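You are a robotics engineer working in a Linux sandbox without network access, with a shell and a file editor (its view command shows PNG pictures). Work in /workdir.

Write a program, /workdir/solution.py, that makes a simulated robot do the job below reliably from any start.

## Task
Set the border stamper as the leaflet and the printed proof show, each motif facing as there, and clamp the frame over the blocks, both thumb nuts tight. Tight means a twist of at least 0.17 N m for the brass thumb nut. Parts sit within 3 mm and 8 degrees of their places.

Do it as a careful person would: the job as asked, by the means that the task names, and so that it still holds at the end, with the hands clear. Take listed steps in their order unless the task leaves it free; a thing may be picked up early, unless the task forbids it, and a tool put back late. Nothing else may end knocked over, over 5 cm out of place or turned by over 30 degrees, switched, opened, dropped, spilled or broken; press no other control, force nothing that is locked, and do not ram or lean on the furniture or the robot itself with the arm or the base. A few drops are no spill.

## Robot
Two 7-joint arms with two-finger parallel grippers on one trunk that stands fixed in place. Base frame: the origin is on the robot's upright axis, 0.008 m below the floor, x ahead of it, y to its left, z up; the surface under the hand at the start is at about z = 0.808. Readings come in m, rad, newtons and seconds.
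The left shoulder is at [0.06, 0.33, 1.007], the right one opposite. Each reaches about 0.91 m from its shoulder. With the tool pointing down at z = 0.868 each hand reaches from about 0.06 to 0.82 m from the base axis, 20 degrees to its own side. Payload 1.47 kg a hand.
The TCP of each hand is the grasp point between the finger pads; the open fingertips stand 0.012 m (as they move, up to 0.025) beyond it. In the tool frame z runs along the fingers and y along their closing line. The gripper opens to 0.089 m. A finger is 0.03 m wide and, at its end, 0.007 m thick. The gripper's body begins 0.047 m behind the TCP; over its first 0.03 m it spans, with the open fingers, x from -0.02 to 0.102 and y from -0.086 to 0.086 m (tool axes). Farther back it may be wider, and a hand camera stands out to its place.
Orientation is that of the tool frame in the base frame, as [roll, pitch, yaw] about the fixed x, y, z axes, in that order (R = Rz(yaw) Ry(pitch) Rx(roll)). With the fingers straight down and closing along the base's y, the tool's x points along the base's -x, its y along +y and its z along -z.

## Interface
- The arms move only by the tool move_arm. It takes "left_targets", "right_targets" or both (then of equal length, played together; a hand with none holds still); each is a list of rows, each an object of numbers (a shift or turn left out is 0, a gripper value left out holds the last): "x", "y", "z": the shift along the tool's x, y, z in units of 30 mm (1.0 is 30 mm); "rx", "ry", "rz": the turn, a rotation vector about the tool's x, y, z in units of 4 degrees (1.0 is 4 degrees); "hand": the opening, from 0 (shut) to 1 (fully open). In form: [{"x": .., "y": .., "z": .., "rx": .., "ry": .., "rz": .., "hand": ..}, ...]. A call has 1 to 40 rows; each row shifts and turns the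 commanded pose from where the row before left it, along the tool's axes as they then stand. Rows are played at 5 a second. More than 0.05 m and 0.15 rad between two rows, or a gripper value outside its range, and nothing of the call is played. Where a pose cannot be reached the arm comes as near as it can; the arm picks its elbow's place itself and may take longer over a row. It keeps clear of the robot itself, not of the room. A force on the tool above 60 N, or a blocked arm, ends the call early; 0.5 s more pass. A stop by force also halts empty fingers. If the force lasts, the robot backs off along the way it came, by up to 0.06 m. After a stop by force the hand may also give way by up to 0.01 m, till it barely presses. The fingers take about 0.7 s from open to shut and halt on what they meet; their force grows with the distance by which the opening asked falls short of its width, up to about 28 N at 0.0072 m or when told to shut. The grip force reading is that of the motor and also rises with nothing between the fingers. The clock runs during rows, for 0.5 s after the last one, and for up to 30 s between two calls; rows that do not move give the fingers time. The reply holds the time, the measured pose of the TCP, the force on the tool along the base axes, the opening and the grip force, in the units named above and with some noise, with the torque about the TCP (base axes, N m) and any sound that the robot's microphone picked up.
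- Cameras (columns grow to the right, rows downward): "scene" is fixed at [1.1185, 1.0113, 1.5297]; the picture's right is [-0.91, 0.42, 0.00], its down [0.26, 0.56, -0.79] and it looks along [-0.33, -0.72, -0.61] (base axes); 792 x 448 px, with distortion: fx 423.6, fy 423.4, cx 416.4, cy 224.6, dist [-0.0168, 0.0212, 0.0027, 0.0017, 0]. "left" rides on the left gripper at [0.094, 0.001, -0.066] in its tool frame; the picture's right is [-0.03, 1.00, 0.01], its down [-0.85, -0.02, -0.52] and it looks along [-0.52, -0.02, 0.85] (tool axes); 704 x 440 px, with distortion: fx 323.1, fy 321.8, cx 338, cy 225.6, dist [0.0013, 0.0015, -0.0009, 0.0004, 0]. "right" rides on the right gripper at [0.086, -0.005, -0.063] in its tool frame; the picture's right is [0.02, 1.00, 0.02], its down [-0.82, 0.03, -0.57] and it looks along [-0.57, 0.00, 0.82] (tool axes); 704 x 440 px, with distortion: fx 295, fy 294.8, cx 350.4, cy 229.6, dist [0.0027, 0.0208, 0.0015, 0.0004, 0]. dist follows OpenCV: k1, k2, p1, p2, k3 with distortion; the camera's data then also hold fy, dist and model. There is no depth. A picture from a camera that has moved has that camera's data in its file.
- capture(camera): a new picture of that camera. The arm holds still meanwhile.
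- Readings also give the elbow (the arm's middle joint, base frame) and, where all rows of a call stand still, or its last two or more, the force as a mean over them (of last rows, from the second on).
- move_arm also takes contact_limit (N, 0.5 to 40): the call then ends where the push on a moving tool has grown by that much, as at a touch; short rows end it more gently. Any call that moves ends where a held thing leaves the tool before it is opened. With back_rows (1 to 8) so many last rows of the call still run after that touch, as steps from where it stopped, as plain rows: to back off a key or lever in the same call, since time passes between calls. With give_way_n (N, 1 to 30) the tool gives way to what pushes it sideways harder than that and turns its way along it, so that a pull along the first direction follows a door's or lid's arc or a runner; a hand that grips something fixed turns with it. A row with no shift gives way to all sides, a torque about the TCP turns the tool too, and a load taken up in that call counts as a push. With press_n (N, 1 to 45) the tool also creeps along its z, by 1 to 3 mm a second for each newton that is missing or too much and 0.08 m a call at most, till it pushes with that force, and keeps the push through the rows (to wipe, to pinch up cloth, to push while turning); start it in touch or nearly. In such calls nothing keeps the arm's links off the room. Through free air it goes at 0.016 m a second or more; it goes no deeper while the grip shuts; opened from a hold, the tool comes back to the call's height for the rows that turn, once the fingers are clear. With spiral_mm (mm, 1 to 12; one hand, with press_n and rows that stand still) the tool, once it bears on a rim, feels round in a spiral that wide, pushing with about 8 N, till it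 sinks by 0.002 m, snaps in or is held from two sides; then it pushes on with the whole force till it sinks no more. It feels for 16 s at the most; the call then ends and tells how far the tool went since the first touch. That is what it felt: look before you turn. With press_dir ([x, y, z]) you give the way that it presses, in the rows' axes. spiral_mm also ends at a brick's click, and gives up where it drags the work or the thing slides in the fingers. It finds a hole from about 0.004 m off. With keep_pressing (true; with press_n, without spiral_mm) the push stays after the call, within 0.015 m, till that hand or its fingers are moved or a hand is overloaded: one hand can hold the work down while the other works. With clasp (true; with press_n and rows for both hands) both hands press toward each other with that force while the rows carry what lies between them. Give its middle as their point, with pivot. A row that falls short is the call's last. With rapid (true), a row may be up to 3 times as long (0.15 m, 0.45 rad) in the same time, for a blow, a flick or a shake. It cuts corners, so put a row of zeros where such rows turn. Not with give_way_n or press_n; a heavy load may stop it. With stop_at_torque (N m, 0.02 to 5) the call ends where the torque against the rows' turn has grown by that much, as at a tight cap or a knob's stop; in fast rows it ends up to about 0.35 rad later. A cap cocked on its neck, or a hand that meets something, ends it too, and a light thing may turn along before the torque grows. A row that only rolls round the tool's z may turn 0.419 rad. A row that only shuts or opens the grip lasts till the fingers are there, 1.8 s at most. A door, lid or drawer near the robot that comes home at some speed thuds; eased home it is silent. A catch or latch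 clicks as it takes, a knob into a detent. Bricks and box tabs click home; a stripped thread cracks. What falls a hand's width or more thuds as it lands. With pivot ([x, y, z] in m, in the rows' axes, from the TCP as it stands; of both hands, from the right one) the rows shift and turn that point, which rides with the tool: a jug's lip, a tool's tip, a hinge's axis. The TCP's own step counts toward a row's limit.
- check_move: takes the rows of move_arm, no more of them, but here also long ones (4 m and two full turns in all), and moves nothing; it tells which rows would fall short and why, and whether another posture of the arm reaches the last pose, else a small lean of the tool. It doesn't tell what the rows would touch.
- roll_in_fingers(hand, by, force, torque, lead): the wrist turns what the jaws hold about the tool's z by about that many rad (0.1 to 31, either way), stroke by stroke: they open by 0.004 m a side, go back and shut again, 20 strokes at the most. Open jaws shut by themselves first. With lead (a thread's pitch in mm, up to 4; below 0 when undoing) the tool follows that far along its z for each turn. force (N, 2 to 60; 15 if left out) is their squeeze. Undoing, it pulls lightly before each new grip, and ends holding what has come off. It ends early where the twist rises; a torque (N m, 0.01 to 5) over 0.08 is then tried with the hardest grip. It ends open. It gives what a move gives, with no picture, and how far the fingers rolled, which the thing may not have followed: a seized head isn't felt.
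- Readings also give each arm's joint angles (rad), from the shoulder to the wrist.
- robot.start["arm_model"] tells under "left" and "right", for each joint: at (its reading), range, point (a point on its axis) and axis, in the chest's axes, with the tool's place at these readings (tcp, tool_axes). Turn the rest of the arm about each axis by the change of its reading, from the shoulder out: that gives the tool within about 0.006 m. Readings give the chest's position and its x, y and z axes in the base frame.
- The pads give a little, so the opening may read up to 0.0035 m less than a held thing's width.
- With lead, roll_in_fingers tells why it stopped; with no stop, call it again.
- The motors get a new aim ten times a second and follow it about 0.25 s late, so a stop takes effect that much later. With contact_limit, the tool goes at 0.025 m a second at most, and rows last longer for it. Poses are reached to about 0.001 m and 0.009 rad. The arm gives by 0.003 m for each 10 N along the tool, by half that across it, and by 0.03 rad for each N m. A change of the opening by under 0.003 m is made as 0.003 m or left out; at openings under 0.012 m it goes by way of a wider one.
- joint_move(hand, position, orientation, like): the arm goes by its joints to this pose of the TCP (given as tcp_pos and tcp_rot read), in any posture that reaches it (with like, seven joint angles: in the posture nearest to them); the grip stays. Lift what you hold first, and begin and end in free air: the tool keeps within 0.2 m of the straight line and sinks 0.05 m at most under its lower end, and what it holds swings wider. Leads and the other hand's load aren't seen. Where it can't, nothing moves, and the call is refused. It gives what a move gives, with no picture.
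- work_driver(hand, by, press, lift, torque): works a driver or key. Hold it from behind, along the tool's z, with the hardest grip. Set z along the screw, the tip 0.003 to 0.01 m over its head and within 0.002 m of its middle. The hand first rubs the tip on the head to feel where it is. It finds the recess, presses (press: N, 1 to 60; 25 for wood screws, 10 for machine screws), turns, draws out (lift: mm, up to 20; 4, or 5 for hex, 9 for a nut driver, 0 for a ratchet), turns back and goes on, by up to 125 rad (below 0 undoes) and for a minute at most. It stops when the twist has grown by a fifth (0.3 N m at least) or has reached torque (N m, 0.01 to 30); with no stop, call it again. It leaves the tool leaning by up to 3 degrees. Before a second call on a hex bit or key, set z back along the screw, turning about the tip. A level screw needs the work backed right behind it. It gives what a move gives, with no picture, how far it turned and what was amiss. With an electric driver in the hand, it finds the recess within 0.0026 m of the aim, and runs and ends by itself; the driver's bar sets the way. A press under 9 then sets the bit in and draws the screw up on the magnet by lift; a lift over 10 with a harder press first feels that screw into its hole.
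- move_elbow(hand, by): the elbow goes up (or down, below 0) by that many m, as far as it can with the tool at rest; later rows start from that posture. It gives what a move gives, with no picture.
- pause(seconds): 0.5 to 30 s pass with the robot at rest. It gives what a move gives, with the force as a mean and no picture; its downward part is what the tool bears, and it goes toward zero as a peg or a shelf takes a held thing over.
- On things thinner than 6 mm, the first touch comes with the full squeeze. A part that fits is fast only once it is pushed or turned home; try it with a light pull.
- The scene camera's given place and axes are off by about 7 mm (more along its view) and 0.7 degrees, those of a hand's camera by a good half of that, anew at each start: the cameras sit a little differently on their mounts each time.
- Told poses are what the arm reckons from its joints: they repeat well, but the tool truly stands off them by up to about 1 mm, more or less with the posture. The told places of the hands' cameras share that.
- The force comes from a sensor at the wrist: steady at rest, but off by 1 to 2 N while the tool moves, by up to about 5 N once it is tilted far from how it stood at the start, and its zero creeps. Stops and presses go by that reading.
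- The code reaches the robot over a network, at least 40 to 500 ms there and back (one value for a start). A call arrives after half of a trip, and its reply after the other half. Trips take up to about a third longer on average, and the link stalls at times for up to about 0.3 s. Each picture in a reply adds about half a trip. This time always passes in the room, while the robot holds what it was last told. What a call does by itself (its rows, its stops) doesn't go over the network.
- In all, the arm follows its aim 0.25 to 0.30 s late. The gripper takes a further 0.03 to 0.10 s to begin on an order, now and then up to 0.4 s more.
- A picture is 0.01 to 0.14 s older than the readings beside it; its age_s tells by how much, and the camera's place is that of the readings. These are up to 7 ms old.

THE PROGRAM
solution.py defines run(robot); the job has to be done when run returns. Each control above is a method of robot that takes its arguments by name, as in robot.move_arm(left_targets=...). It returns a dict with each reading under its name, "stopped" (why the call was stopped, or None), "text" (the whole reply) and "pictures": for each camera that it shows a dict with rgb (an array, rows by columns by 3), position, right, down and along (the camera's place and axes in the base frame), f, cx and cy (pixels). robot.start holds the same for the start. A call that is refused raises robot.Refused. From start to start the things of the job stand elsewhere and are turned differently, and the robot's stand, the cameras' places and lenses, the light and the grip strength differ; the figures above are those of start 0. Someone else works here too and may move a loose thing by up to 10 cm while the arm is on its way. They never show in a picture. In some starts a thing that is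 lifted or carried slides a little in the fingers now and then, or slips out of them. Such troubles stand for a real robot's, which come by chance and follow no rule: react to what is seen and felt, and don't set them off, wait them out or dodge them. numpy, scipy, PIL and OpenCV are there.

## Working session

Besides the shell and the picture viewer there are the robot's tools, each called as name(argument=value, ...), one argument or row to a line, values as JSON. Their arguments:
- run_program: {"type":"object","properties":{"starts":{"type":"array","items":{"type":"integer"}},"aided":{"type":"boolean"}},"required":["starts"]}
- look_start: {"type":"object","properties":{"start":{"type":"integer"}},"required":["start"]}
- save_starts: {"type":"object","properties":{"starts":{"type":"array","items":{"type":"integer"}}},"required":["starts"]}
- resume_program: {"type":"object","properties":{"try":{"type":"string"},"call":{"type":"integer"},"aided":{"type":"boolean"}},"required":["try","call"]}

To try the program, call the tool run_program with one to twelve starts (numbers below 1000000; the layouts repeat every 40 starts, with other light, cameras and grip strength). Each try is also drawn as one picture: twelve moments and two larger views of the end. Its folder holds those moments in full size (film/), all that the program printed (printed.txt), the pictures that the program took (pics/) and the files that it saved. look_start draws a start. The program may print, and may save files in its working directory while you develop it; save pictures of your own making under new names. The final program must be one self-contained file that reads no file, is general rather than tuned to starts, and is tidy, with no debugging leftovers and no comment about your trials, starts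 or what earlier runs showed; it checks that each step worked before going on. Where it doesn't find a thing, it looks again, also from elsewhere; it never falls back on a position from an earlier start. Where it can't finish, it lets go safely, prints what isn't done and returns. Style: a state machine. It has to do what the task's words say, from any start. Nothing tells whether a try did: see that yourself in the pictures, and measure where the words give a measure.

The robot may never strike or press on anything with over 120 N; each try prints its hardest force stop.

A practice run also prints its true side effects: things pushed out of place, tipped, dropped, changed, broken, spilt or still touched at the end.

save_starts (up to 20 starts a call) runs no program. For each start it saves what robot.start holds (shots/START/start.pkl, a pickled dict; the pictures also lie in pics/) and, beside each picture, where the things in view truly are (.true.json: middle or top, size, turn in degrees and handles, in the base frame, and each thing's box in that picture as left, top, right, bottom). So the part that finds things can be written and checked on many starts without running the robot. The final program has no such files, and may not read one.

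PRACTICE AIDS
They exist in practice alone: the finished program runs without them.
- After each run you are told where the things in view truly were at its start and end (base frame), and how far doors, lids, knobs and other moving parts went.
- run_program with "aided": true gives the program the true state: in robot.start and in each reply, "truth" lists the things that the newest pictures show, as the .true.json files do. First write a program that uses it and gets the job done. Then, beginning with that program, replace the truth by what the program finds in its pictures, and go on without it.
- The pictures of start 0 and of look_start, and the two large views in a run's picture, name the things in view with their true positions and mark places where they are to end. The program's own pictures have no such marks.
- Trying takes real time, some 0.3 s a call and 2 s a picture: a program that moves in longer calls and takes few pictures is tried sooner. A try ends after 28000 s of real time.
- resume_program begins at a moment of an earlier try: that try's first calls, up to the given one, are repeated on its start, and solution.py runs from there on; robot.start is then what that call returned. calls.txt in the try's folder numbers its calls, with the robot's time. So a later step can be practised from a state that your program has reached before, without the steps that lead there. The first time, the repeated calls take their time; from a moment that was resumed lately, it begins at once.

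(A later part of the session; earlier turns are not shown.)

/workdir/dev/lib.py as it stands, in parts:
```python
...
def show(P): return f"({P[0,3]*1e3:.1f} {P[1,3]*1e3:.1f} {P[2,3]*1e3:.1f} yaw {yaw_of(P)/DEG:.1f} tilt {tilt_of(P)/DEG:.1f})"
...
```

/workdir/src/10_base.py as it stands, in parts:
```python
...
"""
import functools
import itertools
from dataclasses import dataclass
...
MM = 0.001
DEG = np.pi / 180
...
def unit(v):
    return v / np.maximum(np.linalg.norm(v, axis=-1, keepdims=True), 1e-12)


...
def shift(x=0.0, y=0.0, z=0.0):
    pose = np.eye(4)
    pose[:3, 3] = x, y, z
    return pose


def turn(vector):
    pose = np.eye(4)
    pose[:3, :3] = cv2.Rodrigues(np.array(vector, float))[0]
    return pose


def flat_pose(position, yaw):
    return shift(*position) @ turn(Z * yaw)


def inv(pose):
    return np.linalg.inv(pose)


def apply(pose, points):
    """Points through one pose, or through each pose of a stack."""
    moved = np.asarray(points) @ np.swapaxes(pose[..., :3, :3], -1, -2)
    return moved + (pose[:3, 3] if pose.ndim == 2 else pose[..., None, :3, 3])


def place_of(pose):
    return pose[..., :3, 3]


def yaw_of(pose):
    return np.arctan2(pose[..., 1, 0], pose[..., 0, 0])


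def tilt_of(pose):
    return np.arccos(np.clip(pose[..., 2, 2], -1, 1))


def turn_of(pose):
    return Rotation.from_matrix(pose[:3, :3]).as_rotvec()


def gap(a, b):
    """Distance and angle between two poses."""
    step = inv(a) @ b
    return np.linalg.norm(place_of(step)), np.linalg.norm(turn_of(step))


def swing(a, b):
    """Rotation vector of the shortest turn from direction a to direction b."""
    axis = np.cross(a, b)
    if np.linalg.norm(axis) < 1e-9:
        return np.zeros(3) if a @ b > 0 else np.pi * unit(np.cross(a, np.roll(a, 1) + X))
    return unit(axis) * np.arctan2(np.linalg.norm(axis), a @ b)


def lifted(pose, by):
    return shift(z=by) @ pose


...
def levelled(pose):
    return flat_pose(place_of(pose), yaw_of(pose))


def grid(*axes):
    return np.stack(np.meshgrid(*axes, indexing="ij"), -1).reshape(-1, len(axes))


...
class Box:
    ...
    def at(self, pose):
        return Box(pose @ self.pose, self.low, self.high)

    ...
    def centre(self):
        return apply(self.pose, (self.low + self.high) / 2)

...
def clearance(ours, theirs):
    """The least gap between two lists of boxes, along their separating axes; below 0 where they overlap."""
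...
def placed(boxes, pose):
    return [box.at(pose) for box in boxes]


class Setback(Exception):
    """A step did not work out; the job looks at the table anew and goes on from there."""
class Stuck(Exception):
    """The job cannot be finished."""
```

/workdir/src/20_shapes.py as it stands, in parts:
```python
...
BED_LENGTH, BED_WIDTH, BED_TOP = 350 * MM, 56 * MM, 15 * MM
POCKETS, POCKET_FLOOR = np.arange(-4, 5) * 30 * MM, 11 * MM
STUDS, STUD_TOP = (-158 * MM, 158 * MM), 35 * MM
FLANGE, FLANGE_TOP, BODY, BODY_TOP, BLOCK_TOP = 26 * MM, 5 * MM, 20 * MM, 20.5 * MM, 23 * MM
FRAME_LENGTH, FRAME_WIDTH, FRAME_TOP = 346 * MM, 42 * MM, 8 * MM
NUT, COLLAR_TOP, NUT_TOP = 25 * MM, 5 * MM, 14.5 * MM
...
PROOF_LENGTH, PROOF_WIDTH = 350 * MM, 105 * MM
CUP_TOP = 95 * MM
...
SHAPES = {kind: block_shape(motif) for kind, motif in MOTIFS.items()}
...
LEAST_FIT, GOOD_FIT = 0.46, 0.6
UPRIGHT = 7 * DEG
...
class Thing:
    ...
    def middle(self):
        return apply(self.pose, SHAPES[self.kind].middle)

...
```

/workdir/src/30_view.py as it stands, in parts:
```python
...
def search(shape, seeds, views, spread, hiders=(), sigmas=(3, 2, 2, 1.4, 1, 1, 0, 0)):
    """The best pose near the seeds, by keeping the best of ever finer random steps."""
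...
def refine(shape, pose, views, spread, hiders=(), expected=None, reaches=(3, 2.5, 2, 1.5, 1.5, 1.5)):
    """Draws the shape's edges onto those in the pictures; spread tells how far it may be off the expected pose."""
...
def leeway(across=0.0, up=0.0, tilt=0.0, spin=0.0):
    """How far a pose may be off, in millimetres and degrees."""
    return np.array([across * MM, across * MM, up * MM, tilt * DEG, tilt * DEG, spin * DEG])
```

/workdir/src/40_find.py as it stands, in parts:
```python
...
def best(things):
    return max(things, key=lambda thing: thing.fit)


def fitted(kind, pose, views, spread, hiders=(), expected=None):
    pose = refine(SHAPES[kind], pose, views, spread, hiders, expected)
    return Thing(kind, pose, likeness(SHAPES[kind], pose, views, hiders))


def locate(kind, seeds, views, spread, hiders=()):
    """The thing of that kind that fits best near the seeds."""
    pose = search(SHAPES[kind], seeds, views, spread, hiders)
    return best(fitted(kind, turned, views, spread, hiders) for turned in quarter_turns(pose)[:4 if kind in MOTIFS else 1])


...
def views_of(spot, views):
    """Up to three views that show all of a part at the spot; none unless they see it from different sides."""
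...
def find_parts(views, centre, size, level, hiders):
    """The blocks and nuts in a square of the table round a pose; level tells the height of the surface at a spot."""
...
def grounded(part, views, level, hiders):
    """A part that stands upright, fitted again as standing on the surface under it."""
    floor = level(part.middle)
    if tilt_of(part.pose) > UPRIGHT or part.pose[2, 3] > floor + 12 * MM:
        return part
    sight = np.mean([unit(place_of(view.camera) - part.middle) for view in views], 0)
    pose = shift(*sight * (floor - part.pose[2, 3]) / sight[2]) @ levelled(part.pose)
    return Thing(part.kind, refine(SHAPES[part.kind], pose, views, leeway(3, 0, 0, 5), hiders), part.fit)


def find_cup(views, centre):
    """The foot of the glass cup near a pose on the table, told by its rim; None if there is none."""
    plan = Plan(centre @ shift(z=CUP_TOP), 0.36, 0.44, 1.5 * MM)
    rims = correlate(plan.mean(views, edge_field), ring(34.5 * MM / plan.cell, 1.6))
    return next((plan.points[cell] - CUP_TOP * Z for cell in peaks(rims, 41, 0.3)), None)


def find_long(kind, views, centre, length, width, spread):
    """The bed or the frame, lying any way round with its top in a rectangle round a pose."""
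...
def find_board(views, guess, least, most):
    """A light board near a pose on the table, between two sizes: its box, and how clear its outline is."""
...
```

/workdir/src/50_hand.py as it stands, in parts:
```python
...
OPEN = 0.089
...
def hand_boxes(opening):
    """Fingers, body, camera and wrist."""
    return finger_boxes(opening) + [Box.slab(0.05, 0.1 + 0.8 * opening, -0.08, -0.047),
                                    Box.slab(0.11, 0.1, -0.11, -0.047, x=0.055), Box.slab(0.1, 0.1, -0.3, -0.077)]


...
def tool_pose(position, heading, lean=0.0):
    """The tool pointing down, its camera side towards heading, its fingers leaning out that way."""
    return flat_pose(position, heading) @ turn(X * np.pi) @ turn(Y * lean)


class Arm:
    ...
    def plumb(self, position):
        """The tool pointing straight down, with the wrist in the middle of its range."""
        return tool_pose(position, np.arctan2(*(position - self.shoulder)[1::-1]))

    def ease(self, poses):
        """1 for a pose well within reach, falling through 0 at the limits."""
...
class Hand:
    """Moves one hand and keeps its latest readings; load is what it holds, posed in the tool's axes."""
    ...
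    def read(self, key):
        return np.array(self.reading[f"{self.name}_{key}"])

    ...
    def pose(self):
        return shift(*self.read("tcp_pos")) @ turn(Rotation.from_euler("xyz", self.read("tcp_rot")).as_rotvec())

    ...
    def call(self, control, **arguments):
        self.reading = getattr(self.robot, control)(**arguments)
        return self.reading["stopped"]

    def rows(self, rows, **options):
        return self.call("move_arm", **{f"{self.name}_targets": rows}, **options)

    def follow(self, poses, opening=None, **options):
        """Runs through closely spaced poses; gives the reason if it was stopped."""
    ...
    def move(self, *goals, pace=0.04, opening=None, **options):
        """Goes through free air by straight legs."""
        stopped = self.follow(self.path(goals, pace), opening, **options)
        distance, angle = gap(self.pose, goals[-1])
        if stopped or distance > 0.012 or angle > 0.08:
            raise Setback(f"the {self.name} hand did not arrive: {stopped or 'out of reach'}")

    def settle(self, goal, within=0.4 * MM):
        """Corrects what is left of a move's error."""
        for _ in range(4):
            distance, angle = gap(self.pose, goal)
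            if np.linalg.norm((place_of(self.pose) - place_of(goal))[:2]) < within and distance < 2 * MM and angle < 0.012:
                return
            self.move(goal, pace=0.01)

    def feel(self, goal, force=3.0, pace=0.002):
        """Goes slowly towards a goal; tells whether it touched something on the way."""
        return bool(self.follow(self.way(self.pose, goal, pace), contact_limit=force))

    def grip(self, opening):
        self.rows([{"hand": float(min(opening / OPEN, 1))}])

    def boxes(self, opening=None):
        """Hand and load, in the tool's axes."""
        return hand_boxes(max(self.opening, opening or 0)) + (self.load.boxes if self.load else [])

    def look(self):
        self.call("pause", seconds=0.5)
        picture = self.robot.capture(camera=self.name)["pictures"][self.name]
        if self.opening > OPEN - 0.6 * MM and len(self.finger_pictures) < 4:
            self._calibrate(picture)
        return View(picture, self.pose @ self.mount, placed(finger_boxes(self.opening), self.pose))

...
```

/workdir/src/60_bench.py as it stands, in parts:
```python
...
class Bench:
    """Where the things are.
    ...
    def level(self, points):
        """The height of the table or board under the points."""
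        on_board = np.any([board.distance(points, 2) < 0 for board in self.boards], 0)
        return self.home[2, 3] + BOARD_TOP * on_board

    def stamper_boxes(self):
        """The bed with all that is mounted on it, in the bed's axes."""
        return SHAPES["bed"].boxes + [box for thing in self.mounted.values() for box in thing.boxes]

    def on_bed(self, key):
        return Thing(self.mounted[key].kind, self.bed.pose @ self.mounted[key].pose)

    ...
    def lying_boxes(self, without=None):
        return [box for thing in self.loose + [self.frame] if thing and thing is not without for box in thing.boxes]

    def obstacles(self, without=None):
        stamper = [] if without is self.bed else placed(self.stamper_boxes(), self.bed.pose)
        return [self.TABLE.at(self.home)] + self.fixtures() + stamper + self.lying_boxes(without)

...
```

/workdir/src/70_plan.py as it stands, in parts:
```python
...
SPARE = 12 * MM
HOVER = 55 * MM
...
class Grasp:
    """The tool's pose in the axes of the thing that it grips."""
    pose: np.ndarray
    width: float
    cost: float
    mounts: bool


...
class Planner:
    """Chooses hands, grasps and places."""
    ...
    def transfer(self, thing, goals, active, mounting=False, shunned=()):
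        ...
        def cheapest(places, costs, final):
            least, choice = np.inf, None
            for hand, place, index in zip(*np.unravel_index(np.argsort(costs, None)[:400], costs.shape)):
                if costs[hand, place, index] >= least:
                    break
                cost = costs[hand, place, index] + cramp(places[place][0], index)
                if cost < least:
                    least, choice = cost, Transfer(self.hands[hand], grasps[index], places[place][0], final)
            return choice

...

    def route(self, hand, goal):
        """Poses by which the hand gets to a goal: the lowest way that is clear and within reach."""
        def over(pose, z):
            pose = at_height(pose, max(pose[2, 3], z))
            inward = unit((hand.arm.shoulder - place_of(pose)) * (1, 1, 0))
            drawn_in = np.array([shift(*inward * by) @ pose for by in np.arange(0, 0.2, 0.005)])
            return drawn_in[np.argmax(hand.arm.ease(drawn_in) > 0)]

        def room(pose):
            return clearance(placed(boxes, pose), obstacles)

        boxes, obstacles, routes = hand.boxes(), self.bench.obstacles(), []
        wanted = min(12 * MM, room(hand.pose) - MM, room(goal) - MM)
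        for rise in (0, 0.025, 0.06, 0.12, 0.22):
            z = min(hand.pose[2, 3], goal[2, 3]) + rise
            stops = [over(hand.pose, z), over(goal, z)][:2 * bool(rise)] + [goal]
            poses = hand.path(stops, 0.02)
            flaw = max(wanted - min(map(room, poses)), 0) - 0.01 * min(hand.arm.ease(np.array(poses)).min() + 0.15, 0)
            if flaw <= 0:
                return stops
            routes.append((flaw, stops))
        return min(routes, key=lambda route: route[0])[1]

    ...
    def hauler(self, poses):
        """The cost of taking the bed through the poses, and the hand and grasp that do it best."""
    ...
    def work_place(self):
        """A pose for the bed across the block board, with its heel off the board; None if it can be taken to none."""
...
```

```bash
cd /workdir && python - <<'E'
p='src/70_plan.py';s=open(p).read()
s=s.replace('''    pose: np.ndarray
    final: bool
''','''    pose: np.ndarray
    final: bool
    cost: float
''').replace("places[place][0], final)","places[place][0], final, cost)")
s=s.replace("def route(self, hand, goal):","def route(self, hand, goal, opening=None):").replace("hand.boxes(), self.bench.obstacles()","hand.boxes(opening), self.bench.obstacles()")
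open(p,'w').write(s)
p='src/50_hand.py';s=open(p).read()
s=s.replace('''        return hand_boxes(max(self.opening, opening or 0)) + (self.load.boxes if self.load else [])''','''        return hand_boxes(self.opening) + (hand_boxes(opening) if opening else []) + (self.load.boxes if self.load else [])''')
s=s.replace('''"""Hand and load, in the tool's axes."""''','''"""Hand and load, in the tool's axes; with an opening, also the hand as it will be then."""''')
open(p,'w').write(s)
p='src/40_find.py';s=open(p).read()
s=s.replace("part.pose[2, 3] > floor + 12 * MM:","abs(part.pose[2, 3] - floor) > 4.5 * MM:")
open(p,'w').write(s)
p='src/10_base.py';s=open(p).read()
s=s.replace("import functools\n","import collections\nimport enum\nimport functools\n")
open(p,'w').write(s)
p='src/20_shapes.py';s=open(p).read()
s=s.replace("HUES = ",'''SYMMETRY = {"heart": 1, "leaf": 1, "diamond": 2, "flower": 4, "frame": 2, "nut": 12}
HUES = ''')
open(p,'w').write(s)
E
cat > src/80_work.py <<'E'
# ---------------------------------------------------------------- skills

WIDE, CLOSE = 0.85 * MM, 0.55 * MM    # what a pixel spans in a view of a region, and in one of a part
NUT_PITCH, NUT_TORQUE = 1.0, 0.26     # mm a turn, N m
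FRAME_SEAT = POCKET_FLOOR + FLANGE_TOP
NUT_PERCH, NUT_SEAT = STUD_TOP - 5 * MM, FRAME_SEAT + FRAME_TOP


class Worker:
    """Looks, takes, carries, fits, hauls and screws, with one hand at a time."""

    def __init__(self, hands, bench):
        self.hands, self.hand, self.bench = hands, hands[0], bench
        self.planner = Planner(bench, hands)

    def travel(self, hand, goal, opening=None):
        if hand is not self.hand:
            self.travel(self.hand, self.hand.rest)
            self.hand = hand
        hand.move(*self.planner.route(hand, goal, opening), pace=0.025 if hand.load else 0.04, opening=opening)

    def look_round(self, target, fineness=WIDE, count=3):
        """Views of a point from different sides."""
        views = []
        for _ in range(count):
            outlook = self.planner.outlook(target, fineness, self.hand, views)
            if outlook:
                self.travel(*outlook, OPEN)
                views.append(self.hand.look())
        return views

    def note_parts(self, views, centre, size):
        """Replaces what is known of the loose parts in a square by what the views show."""
        bench = self.bench
        square = flat_pose((*centre[:2], bench.home[2, 3]), yaw_of(bench.home))
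        hiders = placed(bench.stamper_boxes(), bench.bed.pose) + (bench.frame.boxes if bench.frame else [])
        found = [part for part in find_parts(views, square, size, bench.level, hiders)
                 if all(np.linalg.norm(part.middle - bench.on_bed(key).middle) > 15 * MM for key in bench.mounted)]
        bench.loose = found + [
            part for part in bench.loose
            if not (abs(apply(inv(square), part.middle)).max() < size / 2 and views_of(part.middle, views))
            and all(np.linalg.norm(part.middle - other.middle) > 18 * MM for other in found)]

    def scan(self, centre, fineness):
        self.note_parts(self.look_round(centre, fineness), centre, 0.3 if fineness == WIDE else 0.08)

    def measure_bed(self, views, spread):
        bench = self.bench
        hiders = [box for key in bench.mounted for box in bench.on_bed(key).boxes] + bench.lying_boxes()
        bed = locate("bed", bench.bed.pose, views, spread, hiders)
        if bed.fit < LEAST_FIT:
            raise Setback("the bed is not where it was")
        bench.bed = bed

    def confirm(self, thing, view):
        """Corrects a thing's pose by a last look from above, as it may have been moved."""
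        hiders = self.bench.hiders(thing.middle, thing)
        if thing.kind == "frame":
            seen = locate("frame", thing.pose, [view], leeway(1.5, 1, 0.5, 0.5), hiders)
        else:
            alike = ("diamond", "nut") if thing.kind in ("diamond", "nut") else (thing.kind,)
            spread = leeway(4, 0, 0, 8) if self.bench.stands(thing) else leeway(2, 2, 3, 3)
            seen = best(locate(kind, thing.pose, [view], spread, hiders) for kind in alike)
        if seen.fit < LEAST_FIT or seen.kind != thing.kind:
            raise Setback(f"the {thing.kind} is not where it was")
        if thing.kind == "nut":
            seen.pose = seen.pose @ turn(Z * turn_of(inv(seen.pose) @ thing.pose)[2])
        thing.pose, thing.fit = seen.pose, seen.fit

    def take(self, thing, plan):
        """Picks a thing up as the plan says, which is asked again after the last look; gives the transfer."""
        transfer = plan()
        for looked in (False, True):
            if not transfer:
                raise Setback(f"there is no way to take the {thing.kind}")
            hand, opening = transfer.hand, transfer.grasp.width + SPARE
            above = lifted(thing.pose @ transfer.grasp.pose, HOVER)
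            if not looked or hand is not self.hand or gap(hand.pose, above)[1] > 0.2:
                self.travel(hand, above, opening)
            if not looked:
                self.confirm(thing, hand.look())
                transfer = plan()
        self.close_on(thing, transfer.grasp)
        self.bench.forget(thing)
        hand.move(lifted(hand.pose, HOVER), pace=0.015)
        return transfer

    def close_on(self, thing, grasp):
        """Lowers the open fingers round a thing and grips it."""
        hand, tool = self.hand, thing.pose @ grasp.pose
        back = unit(Z - tool[2, 1] * tool[:3, 1])
        hand.move(shift(*back * 20 * MM) @ tool, pace=0.015, opening=grasp.width + SPARE)
        hand.settle(shift(*back * 20 * MM) @ tool, 0.7 * MM)
        if hand.feel(tool, 5, 0.004) and gap(hand.pose, tool)[0] > 3.5 * MM:
            raise Setback(f"the fingers met something on their way to the {thing.kind}")
        hand.grip(0)
        if not -4 * MM < hand.opening - grasp.width < 2 * MM:
            raise Setback(f"the fingers did not get hold of the {thing.kind}")
        hand.load = Thing(thing.kind, centred(inv(hand.pose) @ thing.pose, grasp.pose))

    def measure_load(self, view):
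        """Finds how the load sits in the fingers, in which it may have slid or swung."""
        hand, kind = self.hand, self.hand.load.kind
        closing, expected = hand.load.pose[1, :3] ** 2, hand.pose @ hand.load.pose
        firm = fitted(kind, expected, [view], leeway(1.5, 0.3, 0.3, 0.3))
        slid = search(SHAPES[kind], expected, [view], np.r_[(1 - closing) * 4 * MM, closing * 8 * DEG])
        slid = fitted(kind, slid, [view], leeway(1.5, 1.5, 0.3, 0.3) + np.r_[0, 0, 0, closing * 5 * DEG])
        seen = slid if slid.fit > firm.fit + 0.06 else firm
        if seen.fit < 0.3:
            raise Setback(f"the {kind} does not sit in the fingers as it should")
        hand.load.pose = inv(hand.pose) @ seen.pose

    def let_go(self, spare=SPARE):
        hand = self.hand
        hand.load = None
        hand.grip(hand.opening + spare)
        hand.move(lifted(hand.pose, HOVER), pace=0.015)

    def put_down(self, pose):
        """Carries the load to a pose, sets it down by touch and lets go."""
        hand, load = self.hand, self.hand.load
        tool = pose @ inv(load.pose)
        self.travel(hand, lifted(tool, HOVER))
        hand.move(lifted(tool, 30 * MM), pace=0.015)
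        hand.feel(lifted(tool, -12 * MM), 3, 0.003)
        hand.check_hold()
        if hand.pose[2, 3] - tool[2, 3] > 12 * MM:
            raise Setback(f"something lies where the {load.kind} was to go")
        thing = Thing(load.kind, hand.pose @ load.pose)
        if thing.kind != "frame" and tilt_of(pose) < 30 * DEG:
            upright = turn(swing(thing.pose[:3, 2], Z)) @ thing.pose
            thing = Thing(load.kind, flat_pose((*thing.middle[:2], self.bench.level(thing.middle)), yaw_of(upright)),
                          float(tilt_of(pose) < UPRIGHT))
        self.bench.remember(thing)
        self.let_go()

    def aim(self, seat, height):
        """Holds the load that high over a seat on the bed and sees both in one picture; gives the seat's pose."""
        hand, bench = self.hand, self.bench
        self.travel(hand, lifted(bench.bed.pose @ seat @ inv(hand.load.pose), height))
        view = hand.look()
        hand.check_hold()
        self.measure_load(view)
        hiders = placed(hand.load.boxes, hand.pose) + [box for key in bench.mounted for box in bench.on_bed(key).boxes]
        return refine(SHAPES["bed"], bench.bed.pose, [view], leeway(1.5, 0.3, 0.1, 0.3), hiders) @ seat

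    def fit_in(self, goal, depth, offsets):
        """Lowers the load by touch, at one offset from the goal after the other, till it sinks in by that depth."""
        hand = self.hand
        for offset in offsets:
            tool = goal @ offset @ inv(hand.load.pose)
            hand.settle(lifted(tool, depth + 3 * MM))
            hand.feel(lifted(tool, -3 * MM), 3, 0.0012)
            hand.check_hold()
            if hand.pose[2, 3] - tool[2, 3] < depth / 2:
                return
            hand.move(lifted(hand.pose, 2.5 * MM))
        raise Setback(f"the {hand.load.kind} did not go into its place")

    def haul(self, goal):
        """Slides the bed to a pose by its near end, and sees where it has come to lie."""
        bench = self.bench
        poses = self.planner.haul(bench.bed.pose, goal)
        cost, hand, grasp = self.planner.hauler(poses)
        if not np.isfinite(cost):
            raise Stuck("no hand can slide the bed")
        self.travel(hand, lifted(bench.bed.pose @ grasp.pose, HOVER), grasp.width + SPARE)
        self.measure_bed([hand.look()], leeway(1.5, 0.3, 0.1, 0.3))
        self.close_on(bench.bed, grasp)
        poses = self.planner.haul(bench.bed.pose, goal)
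        held = inv(poses[0]) @ hand.pose
        stopped = hand.follow(list(poses[1:] @ held), contact_limit=25)
        bench.bed.pose = hand.pose @ inv(held)
        hand.check_hold()
        if stopped:
            raise Setback(f"the bed did not slide: {stopped}")
        self.let_go()

    def screw(self, nut):
        """Starts the nut on its thread and runs it down till it is tight; gives the angle that the fingers rolled."""
        hold = grasp(NUT, COLLAR_TOP + 1.5 * MM, 0, 0)
        tool = nut.pose @ hold.pose
        hand = max(self.hands, key=lambda one: one.arm.ease(one.arm.plumb(place_of(tool))) + 0.3 * (one is self.hand))
        tool = hand.arm.plumb(place_of(tool)) @ turn(-Z * 1.7)
        self.travel(hand, lifted(tool, 30 * MM), NUT + SPARE)
        self.close_on(Thing("nut", tool @ inv(hold.pose)), hold)
        hand.load = None
        hand.rows([{"rz": 3.0}] * 16, press_n=4, stop_at_torque=0.12)
        rolled = 0.0
        while rolled < 70:
            stopped = hand.call("roll_in_fingers", hand=hand.name, by=15, force=15, torque=NUT_TORQUE, lead=NUT_PITCH)
            rolled += abs(hand.reading["fingers rolled"])
            if stopped:
                break
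        self.let_go(4 * MM)
        return "torque" in (stopped or "")


def centred(pose, grasp):
    """The pose in the tool's axes that a thing takes as the jaws square and centre it."""
    point = apply(pose, place_of(grasp))
    return shift(*point * (1, 0, 1)) @ turn(swing((pose @ grasp)[:3, 1], Y)) @ shift(*-point) @ pose


E
cat > src/90_job.py <<'E'
# ---------------------------------------------------------------- the job

class State(enum.Enum):
    """Each state is run by the method of Job that has its name in small letters, which gives the next one."""
    FIND_BED = enum.auto()
    SURVEY = enum.auto()
    STOW_FRAME = enum.auto()
    READ_PROOF = enum.auto()
    COUNT_PARTS = enum.auto()
    CLEAR_LANE = enum.auto()
    PULL_BED = enum.auto()
    SET_BLOCK = enum.auto()
    CHECK_BLOCKS = enum.auto()
    PUT_FRAME = enum.auto()
    PUT_NUT = enum.auto()
    TIGHTEN_NUT = enum.auto()
    RETURN_BED = enum.auto()
    RECOVER = enum.auto()
    END = enum.auto()


class Job:
    """The state machine.

    The bed's far stud lies beyond reach or hard by the leaflet, so the bed is slid across the block board for the
    work and slid back at the end.
    """

    def __init__(self, robot):
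        self.robot = robot
        self.hands = [Hand(robot, "left"), Hand(robot, "right")]
        self.bench = self.worker = self.planner = None
        self.row, self.work_place, self.tight = [], None, set()
        self.interrupted, self.setbacks = None, collections.Counter()

    def run(self):
        state = State.FIND_BED
        while state is not State.END:
            state = self.step(state)

    def step(self, state):
        return getattr(self, state.name.lower())()

    def find_bed(self):
        for hand in self.hands[::-1]:
            hand.move(tool_pose((0.4, hand.side * 0.33, 1.18), np.pi), *[hand.rest][:hand is self.hands[1]])
        for x, y, heading in ((0.58, 0.3, 0), (0.42, 0.5, 0), (0.55, 0.05, -0.3)):
            hand.move(tool_pose((x, y, 1.2), heading, 0.7), opening=OPEN)
            bed = find_long("bed", [hand.look()], shift(x + 0.07, y, 0.8 + BED_TOP), 0.8, 1.0, leeway(5, 6, 0, 1))
            if bed.fit > LEAST_FIT:
                bed.pose = bed.pose @ turn(Z * np.pi * (place_of(bed.pose) @ bed.pose[:3, 1] < 0))
                self.bench = Bench(bed)
                self.worker = Worker(self.hands, self.bench)
                self.planner = self.worker.planner
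                return State.SURVEY
        raise Setback("the bed is not in sight")

    def survey(self):
        bench, worker = self.bench, self.worker
        views = worker.look_round(place_of(bench.at(0, -0.07)))
        frame = find_long("frame", views, bench.at(0, -0.08, 24 * MM), 0.6, 0.55, leeway(4, 5, 2, 1))
        bench.frame = frame
        worker.measure_bed(views, leeway(4, 5, 0, 1))
        bench.home = levelled(bench.bed.pose)
        size = np.array([PROOF_LENGTH, PROOF_WIDTH])
        bench.proof, clear = find_board(views, bench.at(0, -0.12), size - 3 * MM, size + 3 * MM)
        views = [view for x in (0.29, 0.47) for view in worker.look_round(place_of(bench.at(x, -0.07)))]
        bench.board, also_clear = find_board(views, bench.at(0.33, -0.07), (0.18, 0.14), (0.28, 0.23))
        if frame.fit < LEAST_FIT or min(clear, also_clear) < 0.3:
            raise Setback("the frame or one of the boards is not in sight")
        worker.note_parts(views, place_of(bench.at(0.38, -0.07)), 0.5)
        bench.cup = find_cup(worker.look_round(place_of(bench.at(0.56, 0.06, CUP_TOP)), count=1), bench.at(0.56, 0.06))
        return State.STOW_FRAME

    def stow_frame(self):
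        frame = self.bench.frame
        rests = self.planner.rests(frame)
        if not any(np.less(gap(frame.pose, pose), (25 * MM, 5 * DEG)).all() for pose, _ in rests):
            self.worker.put_down(self.worker.take(frame, lambda: self.planner.transfer(frame, rests, self.worker.hand)).pose)
        return State.READ_PROOF

    def read_proof(self):
        self.row = read_proof(self.worker.look_round(self.bench.proof.centre, count=2), self.bench.proof)
        if len(self.row) != len(POCKETS):
            raise Setback("the proof could not be read")
        return State.COUNT_PARTS

    def count_parts(self):
        return State.CLEAR_LANE

    def put_aside(self, part, shunned):
        planner, worker = self.planner, self.worker
        if part.fit < GOOD_FIT or not self.bench.stands(part):
            worker.scan(part.middle, CLOSE)
            part = min(self.bench.loose, key=lambda other: np.linalg.norm(other.middle - part.middle))
        rests = planner.rests(part, shunned)
        worker.put_down(worker.take(part, lambda: planner.transfer(part, rests, worker.hand, shunned=shunned)).pose)

    def clear_lane(self):
        bench, planner = self.bench, self.planner
        if self.work_place is None:
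            self.work_place = planner.work_place()
        lane = planner.lane(planner.haul(bench.bed.pose, self.work_place))
        in_lane = [part for part in bench.loose if clearance(part.boxes, lane) < 0]
        if not in_lane:
            return State.PULL_BED
        self.put_aside(in_lane[0], lane)
        return State.CLEAR_LANE

    def pull_bed(self):
        self.worker.haul(self.work_place)
        self.worker.measure_bed(self.worker.look_round(self.bench.bed.middle), leeway(4, 1, 0.3, 1))
        return State.SET_BLOCK

    def fetch(self, kind, seat):
        """Takes a part of that kind for a seat; gives the seat as the part will take it, or None after a stop."""
        bench, planner, worker = self.bench, self.planner, self.worker
        goals = [(bench.bed.pose @ seat @ turn(Z * 2 * np.pi * k / SYMMETRY[kind]), 0) for k in range(SYMMETRY[kind])]

        def plan(part):
            return planner.transfer(part, goals, worker.hand, mounting=True)

        def effort(part):
            transfer = plan(part)
            return transfer.cost + 2 * (not transfer.final) if transfer else np.inf

        part = min((thing for thing in bench.loose + [bench.frame] if thing and thing.kind == kind), key=effort)
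        if kind != "frame" and (part.fit < GOOD_FIT or not bench.stands(part)):
            worker.scan(part.middle, CLOSE)
            part = min(bench.loose, key=lambda other: np.linalg.norm(other.middle - part.middle))
        transfer = worker.take(part, lambda: plan(part))
        if transfer.final:
            return inv(bench.bed.pose) @ transfer.pose
        worker.put_down(transfer.pose)
        return None

    def set_block(self):
        bench, worker = self.bench, self.worker
        pocket = next((k for k in range(len(POCKETS)) if k not in bench.mounted), None)
        if pocket is None:
            return State.END
        kind, quarters = self.row[pocket]
        seat = self.fetch(kind, flat_pose((POCKETS[pocket], 0, POCKET_FLOOR), quarters * np.pi / 2))
        if seat is not None:
            goal = worker.aim(seat, 35 * MM)
            offsets = sorted(grid(*[np.arange(-2, 3) * 1.3 * MM] * 2), key=np.linalg.norm)[:13]
            worker.fit_in(goal, BED_TOP - POCKET_FLOOR, [shift(*offset) for offset in offsets])
            bench.mounted[pocket] = Thing(kind, seat)
            worker.let_go()
        return State.SET_BLOCK


def run(robot):
    Job(robot).run()
E
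python - <<'E'
p='/workdir/src/60_bench.py';s=open(p).read()
s=s.replace('''    def stamper_boxes(self):''','''    def stands(self, part):
        """Whether a part stands upright on the table or on a board."""
        return tilt_of(part.pose) < DEG and abs(part.pose[2, 3] - self.level(part.middle)) < MM

    def remember(self, thing):
        if thing.kind == "frame":
            self.frame = thing
        else:
            self.loose.append(thing)

    def forget(self, thing):
        self.loose = [part for part in self.loose if part is not thing]
        if thing is self.frame:
            self.frame = None

    def stamper_boxes(self):''')
open(p,'w').write(s)
p='/workdir/src/50_hand.py';s=open(p).read()
s=s.replace('''    def boxes(self, opening=None):''','''    def check_hold(self):
        if self.opening < 8 * MM:
            raise Setback(f"the {self.load.kind} has slipped out of the fingers")

    def boxes(self, opening=None):''')
open(p,'w').write(s)
p='/workdir/src/70_plan.py';s=open(p).read()
open(p,'w').write(s.rstrip('\n')+'\n\n\n')
E
cat > dev/hook.py <<'E'


# ======== practice log
import pickle, time, traceback
np.set_printoptions(precision=1, suppress=True, linewidth=200)
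_KIND = {'green leaf block':'leaf','blue flower block':'flower','yellow diamond block':'diamond','red heart block':'heart','brass thumb nut':'nut','stamper bed':'bed','clamp frame':'frame','proof board':'proof','block board':'board'}
_H = {'bed': .035, 'frame': .008, 'nut': .0145}
class _Spy:
    def __init__(s, r): s.r = r; s.start = r.start; s.Refused = r.Refused; s.n = 0; s.truth = []; s.t = 0; s.pics = 0
    def __getattr__(s, k):
        def f(**a):
            s.n += 1
            o = getattr(s.r, k)(**a)
            s.t = o.get('time', s.t)
            if k == 'capture': s.truth = o.get('truth') or []; s.pics += 1
            if k == 'roll_in_fingers': _log('  roll', o['stopped'], o.get('fingers rolled'), 'z', o[a['hand'] + '_tcp_pos'][2])
            elif o.get('stopped') and 'contact_limit' not in a: _log('  STOP', o['stopped'])
            return o
        return f
def _log(*a): print(f'[{_S.n} p{_S.pics} {_S.t:.0f}s]', *a, flush=True)
def _show(P): return f"({P[0,3]*1e3:.1f} {P[1,3]*1e3:.1f} {P[2,3]*1e3:.1f} y{yaw_of(P)/DEG:.1f} t{tilt_of(P)/DEG:.1f})"
def _err(kind, pose):
    c = apply(pose, Z * _H.get(kind, .023) / 2)
    T = [t for t in _S.truth if _KIND.get(t['name']) == kind]
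    if not T: return ''
    t = min(T, key=lambda t: np.linalg.norm(t['centre'] - c)); m = 360 / SYMMETRY.get(kind, 2)
    return f"err{(c - t['centre']) * 1e3} y{(yaw_of(pose) / DEG - t['yaw'] + m / 2) % m - m / 2:.1f} t{t['tilt']}"
def _wrap(cls, name, after):
    f = getattr(cls, name)
    def g(self, *a, **k):
        r = f(self, *a, **k); after(self, r, *a, **k); return r
    setattr(cls, name, g)
def _rel(w, P): return _show(inv(w.bench.home) @ P)
_wrap(Worker, 'confirm', lambda w, r, t, v: _log('  confirm', w.hand.name, t.kind, _rel(w, t.pose), f'{t.fit:.2f}', _err(t.kind, t.pose)))
_wrap(Worker, 'measure_bed', lambda w, r, *a: _log('  bed', _rel(w, w.bench.bed.pose), f'{w.bench.bed.fit:.2f}', _err('bed', w.bench.bed.pose)))
_wrap(Worker, 'measure_load', lambda w, r, v: _log('  load', _show(w.hand.load.pose), f'{w.hand.load.fit:.2f}', _err(w.hand.load.kind, w.hand.pose @ w.hand.load.pose)))
_wrap(Worker, 'aim', lambda w, r, seat, *a: _log('  aim', _show(inv(w.bench.bed.pose) @ r @ inv(seat)), _err('bed', r @ inv(seat))))
_wrap(Worker, 'close_on', lambda w, r, t, g: _log('  held', t.kind, f'{w.hand.opening*1e3:.1f}', _show(w.hand.load.pose)))
_wrap(Worker, 'put_down', lambda w, r, p: _log('  put', _rel(w, p)))
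_wrap(Worker, 'note_parts', lambda w, r, *a: _log('  parts', *[f'{p.kind}{_rel(w, p.pose)}{p.fit:.2f}' for p in w.bench.loose]))
_wrap(Hand, 'feel', lambda h, r, goal, *a: _log('    feel', r, (place_of(h.pose) - place_of(goal)) * 1e3, h.read('contact_force')))
_wrap(Planner, 'work_place', lambda p, r: _log('  place', r is not None and _rel(p, r), 'board', _rel(p, p.bench.board.pose), 'cup', p.bench.cup is not None and apply(inv(p.bench.home), p.bench.cup) * 1e3))
def _plain(o):
    if isinstance(o, (Thing, Box, Bench)): return ('@' + type(o).__name__, {k: _plain(v) for k, v in vars(o).items()})
    if isinstance(o, list): return [_plain(v) for v in o]
    if type(o) is dict: return {k: _plain(v) for k, v in o.items()}
    return o
def _rich(o):
    if isinstance(o, tuple) and len(o) == 2 and isinstance(o[0], str) and o[0][0] == '@':
        x = object.__new__(globals()[o[0][1:]]); vars(x).update(_rich(o[1])); return x
    if isinstance(o, list): return [_rich(v) for v in o]
    if type(o) is dict: return {k: _rich(v) for k, v in o.items()}
    return o
_step = Job.step; _SNAP = {}
def _logged(j, state):
    _log(state.name, f'cpu {time.process_time():.0f}')
    if j.bench:
        _SNAP[_S.n] = pickle.dumps(_plain(dict(state=state.name, bench=j.bench, active=j.hands.index(j.worker.hand), mounts=[h.mount for h in j.hands], loads=[h.load for h in j.hands],
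            job={k: v for k, v in vars(j).items() if k not in ('robot', 'hands', 'bench', 'worker', 'planner', 'interrupted', 'setbacks')})))
        pickle.dump(_SNAP, open('snap.pkl', 'wb'))
    if state.name == globals().get('_UNTIL'): return State.END
    return _step(j, state)
Job.step = _logged
def run(robot):
    global _S
    _S = _Spy(robot); j = Job(_S)
    try:
        if '_RESUME' in globals():
            d = _rich(pickle.loads(_RESUME)); vars(j).update(d['job']); j.bench = d['bench']; j.worker = Worker(j.hands, j.bench); j.planner = j.worker.planner
            j.worker.hand = j.hands[d['active']]
            for h, m, l in zip(j.hands, d['mounts'], d['loads']): h.mount, h.load, h.finger_pictures = m, l, h.finger_pictures * 4
            j.find_bed = lambda: State[d['state']]
            if '_experiment' in globals(): return _experiment(j)
        j.run()
    except Exception: traceback.print_exc(file=__import__('sys').stdout)
    _log('end', f'cpu {time.process_time():.0f}')
E
cat > dev/build.py <<'E'
"""build.py [final] | [until=STATE] [resume=DIR:CALL] [extra=FILE]"""
import glob,sys,pickle
s=''.join(open(f).read() for f in sorted(glob.glob('/workdir/src/*.py')))
A=dict(a.split('=') for a in sys.argv[1:] if '=' in a)
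if 'final' not in sys.argv:
    s+=open('/workdir/dev/hook.py').read()
    if 'until' in A: s+=f"_UNTIL={A['until']!r}\n"
    if 'resume' in A:
        d,n=A['resume'].split(':');s+=f"_RESUME={pickle.load(open(f'/workdir/runs/{d}/snap.pkl','rb'))[int(n)]!r}\n"
    if 'extra' in A: s+=open('/workdir/dev/'+A['extra']).read()
compile(s,'solution.py','exec');open('/workdir/solution.py','w').write(s);print(len(s.splitlines()),'lines')
E
python dev/build.py
```

```text
1707 lines
```

run_program(
  starts=[0],
  aided=true,
)

```text
start 0: the program ran to its end; ended at 262 s after 120 calls; force stops 0; side effects: none; picture: runs/013_start0/film.png
truly, at the start (base frame, m): stamper bed middle [0.788, 0.069, 0.825], turned -140.0 degrees; green leaf block middle [0.638, -0.117, 0.82], turned 174.0 degrees; blue flower block middle [0.554, -0.125, 0.827], turned 99.0 degrees; green leaf block middle [0.506, 0.079, 0.82], turned 117.0 degrees; yellow diamond block middle [0.507, -0.034, 0.827], turned 9.0 degrees; red heart block middle [0.451, -0.231, 0.82], turned -102.0 degrees; yellow diamond block middle [0.405, -0.084, 0.827], turned -169.0 degrees; green leaf block middle [0.559, -0.034, 0.827], turned 150.0 degrees; blue flower block middle [0.373, -0.157, 0.82], turned -22.0 degrees; green leaf block middle [0.466, -0.144, 0.827], turned -76.0 degrees; clamp frame middle [0.758, 0.141, 0.825], turned -75.0 degrees; brass thumb nut middle [0.426, 0.02, 0.815], turned 149.0 degrees; brass thumb nut middle [0.365, -0.036, 0.815], turned -151.0 degrees; block board middle [0.511, -0.075, 0.812], turned -137.0 degrees; filling cup middle [0.466, -0.392, 0.855], turned 70.0 degrees; trigger middle [0.524, -0.5, 0.957], turned to -0.0 degrees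 (shut 0.0, open 17.0)
truly, at the end (base frame, m): stamper bed middle [0.788, 0.069, 0.825], turned -140.0 degrees; green leaf block middle [0.274, -0.173, 0.82], turned 11.0 degrees; blue flower block middle [0.34, -0.2, 0.82], turned -54.0 degrees; green leaf block middle [0.506, 0.079, 0.82], turned 117.0 degrees; yellow diamond block middle [0.507, -0.034, 0.827], turned 9.0 degrees; red heart block middle [0.451, -0.231, 0.82], turned -102.0 degrees; yellow diamond block middle [0.405, -0.084, 0.827], turned -169.0 degrees; green leaf block middle [0.593, 0.099, 0.828], turned -140.0 degrees; blue flower block middle [0.532, 0.023, 0.827], turned 41.0 degrees; green leaf block middle [0.456, -0.044, 0.827], turned -50.0 degrees; clamp frame middle [0.744, 0.147, 0.828], turned 38.0 degrees; brass thumb nut middle [0.426, 0.02, 0.815], turned 149.0 degrees; brass thumb nut middle [0.365, -0.036, 0.815], turned -151.0 degrees; filling cup middle [0.466, -0.392, 0.855], turned 70.0 degrees; block board middle [0.511, -0.075, 0.812], turned -137.0 degrees; wooden clapper middle [0.577, -0.359, 0.831], turned -49.0 degrees
truly, parts that move: trigger turns from 0 (shut) to 17 (open) degrees: -0 at the start, -0 to -0 on the way, -0 at the end; filler flap turns from 0 (shut) to 125 (open) degrees: 0 at the start, 0 to 0 on the way, 0 at the end; spray button slides from 0 (shut) to 5 (open) mm: -0 at the start, -0 to -0 on the way, -0 at the end
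]
[93 p17 207s]   held leaf 20.0 (-0.1 -0.0 34.1 y-90.0 t180.0)
[97 p17 218s]     feel True [ 0.4  0.5 12.1] [-0.4 -0.1  0.5]
[99 p17 221s]   put (548.0 -148.0 0.0 y150.0 t0.0)
[99 p17 221s] CLEAR_LANE cpu 42
[102 p18 225s]   confirm right leaf (239.3 -69.2 8.0 y-71.4 t0.0) 0.66 err[ 0.9  0.5 -0.1] y-0.9 t0
[105 p18 232s]     feel False [-0.5 -0.3 -0.9] [-0.6  0.1  0.1]
[106 p18 234s]   held leaf 20.0 (-0.4 -0.0 33.8 y-90.0 t179.8)
[110 p18 242s]     feel True [-0.  -0.1 11.6] [-0.4  0.   0. ]
[112 p18 246s]   put (128.0 -148.0 8.0 y-0.0 t0.0)
[112 p18 246s] CLEAR_LANE cpu 43
[115 p19 249s]   confirm right flower (302.3 -3.0 8.0 y-32.1 t0.0) 0.65 err[ 1.   0.2 -0.1] y-0.6 t0
[117 p19 253s]     feel False [-0.1 -0.1  0.1] [0.  0.2 0.3]
[118 p19 254s]   held flower 20.0 (0.3 -0.0 34.1 y-90.0 t179.9)
[120 p19 262s]   STOP stopped in row 23 (right hand): the held thing left the tool; the commanded pose is now the measured one
Traceback (most recent call last):
  File "solution.py", line 1705, in run
    j.run()
    ~~~~~^^
  File "solution.py", line 1516, in run
    state = self.step(state)
  File "solution.py", line 1693, in _logged
    return _step(j, state)
  File "solution.py", line 1519, in step
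    return getattr(self, state.name.lower())()
           ~~~~~~~~~~~~~~~~~~~~~~~~~~~~~~~~~^^
  File "solution.py", line 1584, in clear_lane
    self.put_aside(in_lane[0], lane)
    ~~~~~~~~~~~~~~^^^^^^^^^^^^^^^^^^
  File "solution.py", line 1574, in put_aside
    worker.put_down(worker.take(part, lambda: planner.transfer(part, rests, worker.hand, shunned=shunned)).pose)
    ~~~~~~~~~~~~~~~^^^^^^^^^^^^^^^^^^^^^^^^^^^^^^^^^^^^^^^^^^^^^^^^^^^^^^^^^^^^^^^^^^^^^^^^^^^^^^^^^^^^^^^^^^^^^
  File "solution.py", line 1662, in g
    r = f(self, *a, **k); after(self, r, *a, **k); return r
  File "solution.py", line 1396, in put_down
    self.travel(hand, lifted(tool, HOVER))
    ~~~~~~~~~~~^^^^^^^^^^^^^^^^^^^^^^^^^^^
  File "solution.py", line 1293, in travel
    hand.move(*self.planner.route(hand, goal, opening), pace=0.025 if hand.load else 0.04, opening=opening)
    ~~~~~~~~~^^^^^^^^^^^^^^^^^^^^^^^^^^^^^^^^^^^^^^^^^^^^^^^^^^^^^^^^^^^^^^^^^^^^^^^^^^^^^^^^^^^^^^^^^^^^^^
  File "solution.py", line 893, in move
    raise Setback(f"the {self.name} hand did not arrive: {stopped or 'out of reach'}")
<run_path>.Setback: the right hand did not arrive: stopped in row 23 (right hand): the held thing left the tool; the commanded pose is now the measured one
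[120 p19 262s] end cpu 44
```

```bash
cd /workdir && head -48 runs/013_start0/printed.txt | cut -c1-700
```

```text
[0 p0 0s] FIND_BED cpu 0
[6 p1 23s] SURVEY cpu 5
[15 p4 39s]   bed (-2.6 -1.4 -0.6 y-0.1 t0.0) 0.68 err[-1.2  0.2 -0.1] y0.5 t0
[33 p10 69s]   parts flower(462.4 -98.3 0.0 y-152.8 t0.0)0.77 leaf(383.0 -46.9 8.0 y63.4 t0.0)0.73 nut(307.1 -198.1 0.0 y-12.5 t0.0)0.80 heart(450.7 9.3 0.0 y37.5 t0.0)0.79 nut(390.7 -195.1 0.0 y149.6 t0.0)0.79 diamond(279.9 -104.4 8.0 y149.3 t0.0)0.76 leaf(234.8 43.2 -0.0 y-46.6 t0.0)0.76 leaf(240.0 -70.7 8.0 y-70.8 t0.0)0.72 flower(303.0 -4.6 8.0 y-31.6 t0.0)0.69 diamond(390.4 -132.9 8.0 y-30.1 t0.0)0.74 leaf(208.0 -191.5 -0.0 y-103.1 t0.0)0.64
[36 p11 93s] STOW_FRAME cpu 34
[39 p12 100s]   confirm left frame (-24.9 -74.4 15.0 y65.0 t3.8) 0.68 err[-0.5  1.2  1.4] y0.5 t3
[46 p12 110s]     feel False [0.4 0.9 0.3] [ 0.1  0.3 -0.7]
[47 p12 112s]   held frame 42.0 (-6.3 -0.0 29.7 y0.0 t155.8)
[51 p12 122s]     feel True [-0.  -1.2 15. ] [ 0.9  0.1 -0.2]
[53 p12 125s]   put (-17.7 -88.0 16.0 y177.4 t0.0)
[53 p12 125s] READ_PROOF cpu 35
[59 p14 133s] COUNT_PARTS cpu 36
[59 p14 133s] CLEAR_LANE cpu 36
[59 p14 133s]   place (312.2 -44.0 0.0 y-15.0 t0.0) board (304.4 -70.9 0.0 y2.8 t0.0) cup [540.5 138.5   0. ]
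[62 p15 143s]   confirm left flower (460.5 -97.6 0.0 y27.5 t0.0) 0.76 err[ 0.2  1.5 -1.1] y0.0 t0
[66 p15 153s]     feel False [ 0.2 -0.2 -0.7] [ 0.2 -0.3 -0.3]
[67 p15 154s]   held flower 20.0 (-0.1 -0.0 33.0 y90.0 t179.8)
[71 p15 163s]     feel True [ 0.3  0.4 11.9] [ 0.3 -0.2  0.5]
[73 p15 166s]   put (224.0 -130.0 8.0 y90.0 t0.0)
[73 p15 166s] CLEAR_LANE cpu 40
[76 p16 171s]   confirm left leaf (381.8 -47.1 8.0 y63.6 t0.0) 0.74 err[-0.1  1.2 -0.1] y0.0 t0
[78 p16 175s]     feel False [-0.9  0.3 -0.3] [ 0.1 -0.2 -0.1]
[79 p16 176s]   held leaf 20.0 (0.6 -0.0 33.8 y-0.0 t179.7)
[83 p16 184s]     feel True [ 0.5  0.  12.1] [0.  0.1 0.4]
[85 p16 187s]   put (326.0 -130.0 8.0 y90.0 t0.0)
[85 p16 187s] CLEAR_LANE cpu 41
[89 p17 198s]   confirm right leaf (234.1 45.2 -0.0 y-47.8 t0.0) 0.74 err[ 0.1 -0.2 -1.1] y-1.3 t0
[92 p17 206s]     feel False [-0.6  0.2 -0. ] [-0.3  0.1  0.1]
[93 p17 207s]   held leaf 20.0 (-0.1 -0.0 34.1 y-90.0 t180.0)
[97 p17 218s]     feel True [ 0.4  0.5 12.1] [-0.4 -0.1  0.5]
[99 p17 221s]   put (548.0 -148.0 0.0 y150.0 t0.0)
[99 p17 221s] CLEAR_LANE cpu 42
[102 p18 225s]   confirm right leaf (239.3 -69.2 8.0 y-71.4 t0.0) 0.66 err[ 0.9  0.5 -0.1] y-0.9 t0
[105 p18 232s]     feel False [-0.5 -0.3 -0.9] [-0.6  0.1  0.1]
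[106 p18 234s]   held leaf 20.0 (-0.4 -0.0 33.8 y-90.0 t179.8)
[110 p18 242s]     feel True [-0.  -0.1 11.6] [-0.4  0.   0. ]
[112 p18 246s]   put (128.0 -148.0 8.0 y-0.0 t0.0)
[112 p18 246s] CLEAR_LANE cpu 43
[115 p19 249s]   confirm right flower (302.3 -3.0 8.0 y-32.1 t0.0) 0.65 err[ 1.   0.2 -0.1] y-0.6 t0
[117 p19 253s]     feel False [-0.1 -0.1  0.1] [0.  0.2 0.3]
[118 p19 254s]   held flower 20.0 (0.3 -0.0 34.1 y-90.0 t179.9)
[120 p19 262s]   STOP stopped in row 23 (right hand): the held thing left the tool; the commanded pose is now the measured one
Traceback (most recent call last):
  File "solution.py", line 1705, in run
    j.run()
    ~~~~~^^
  File "solution.py", line 1516, in run
    state = self.step(state)
```

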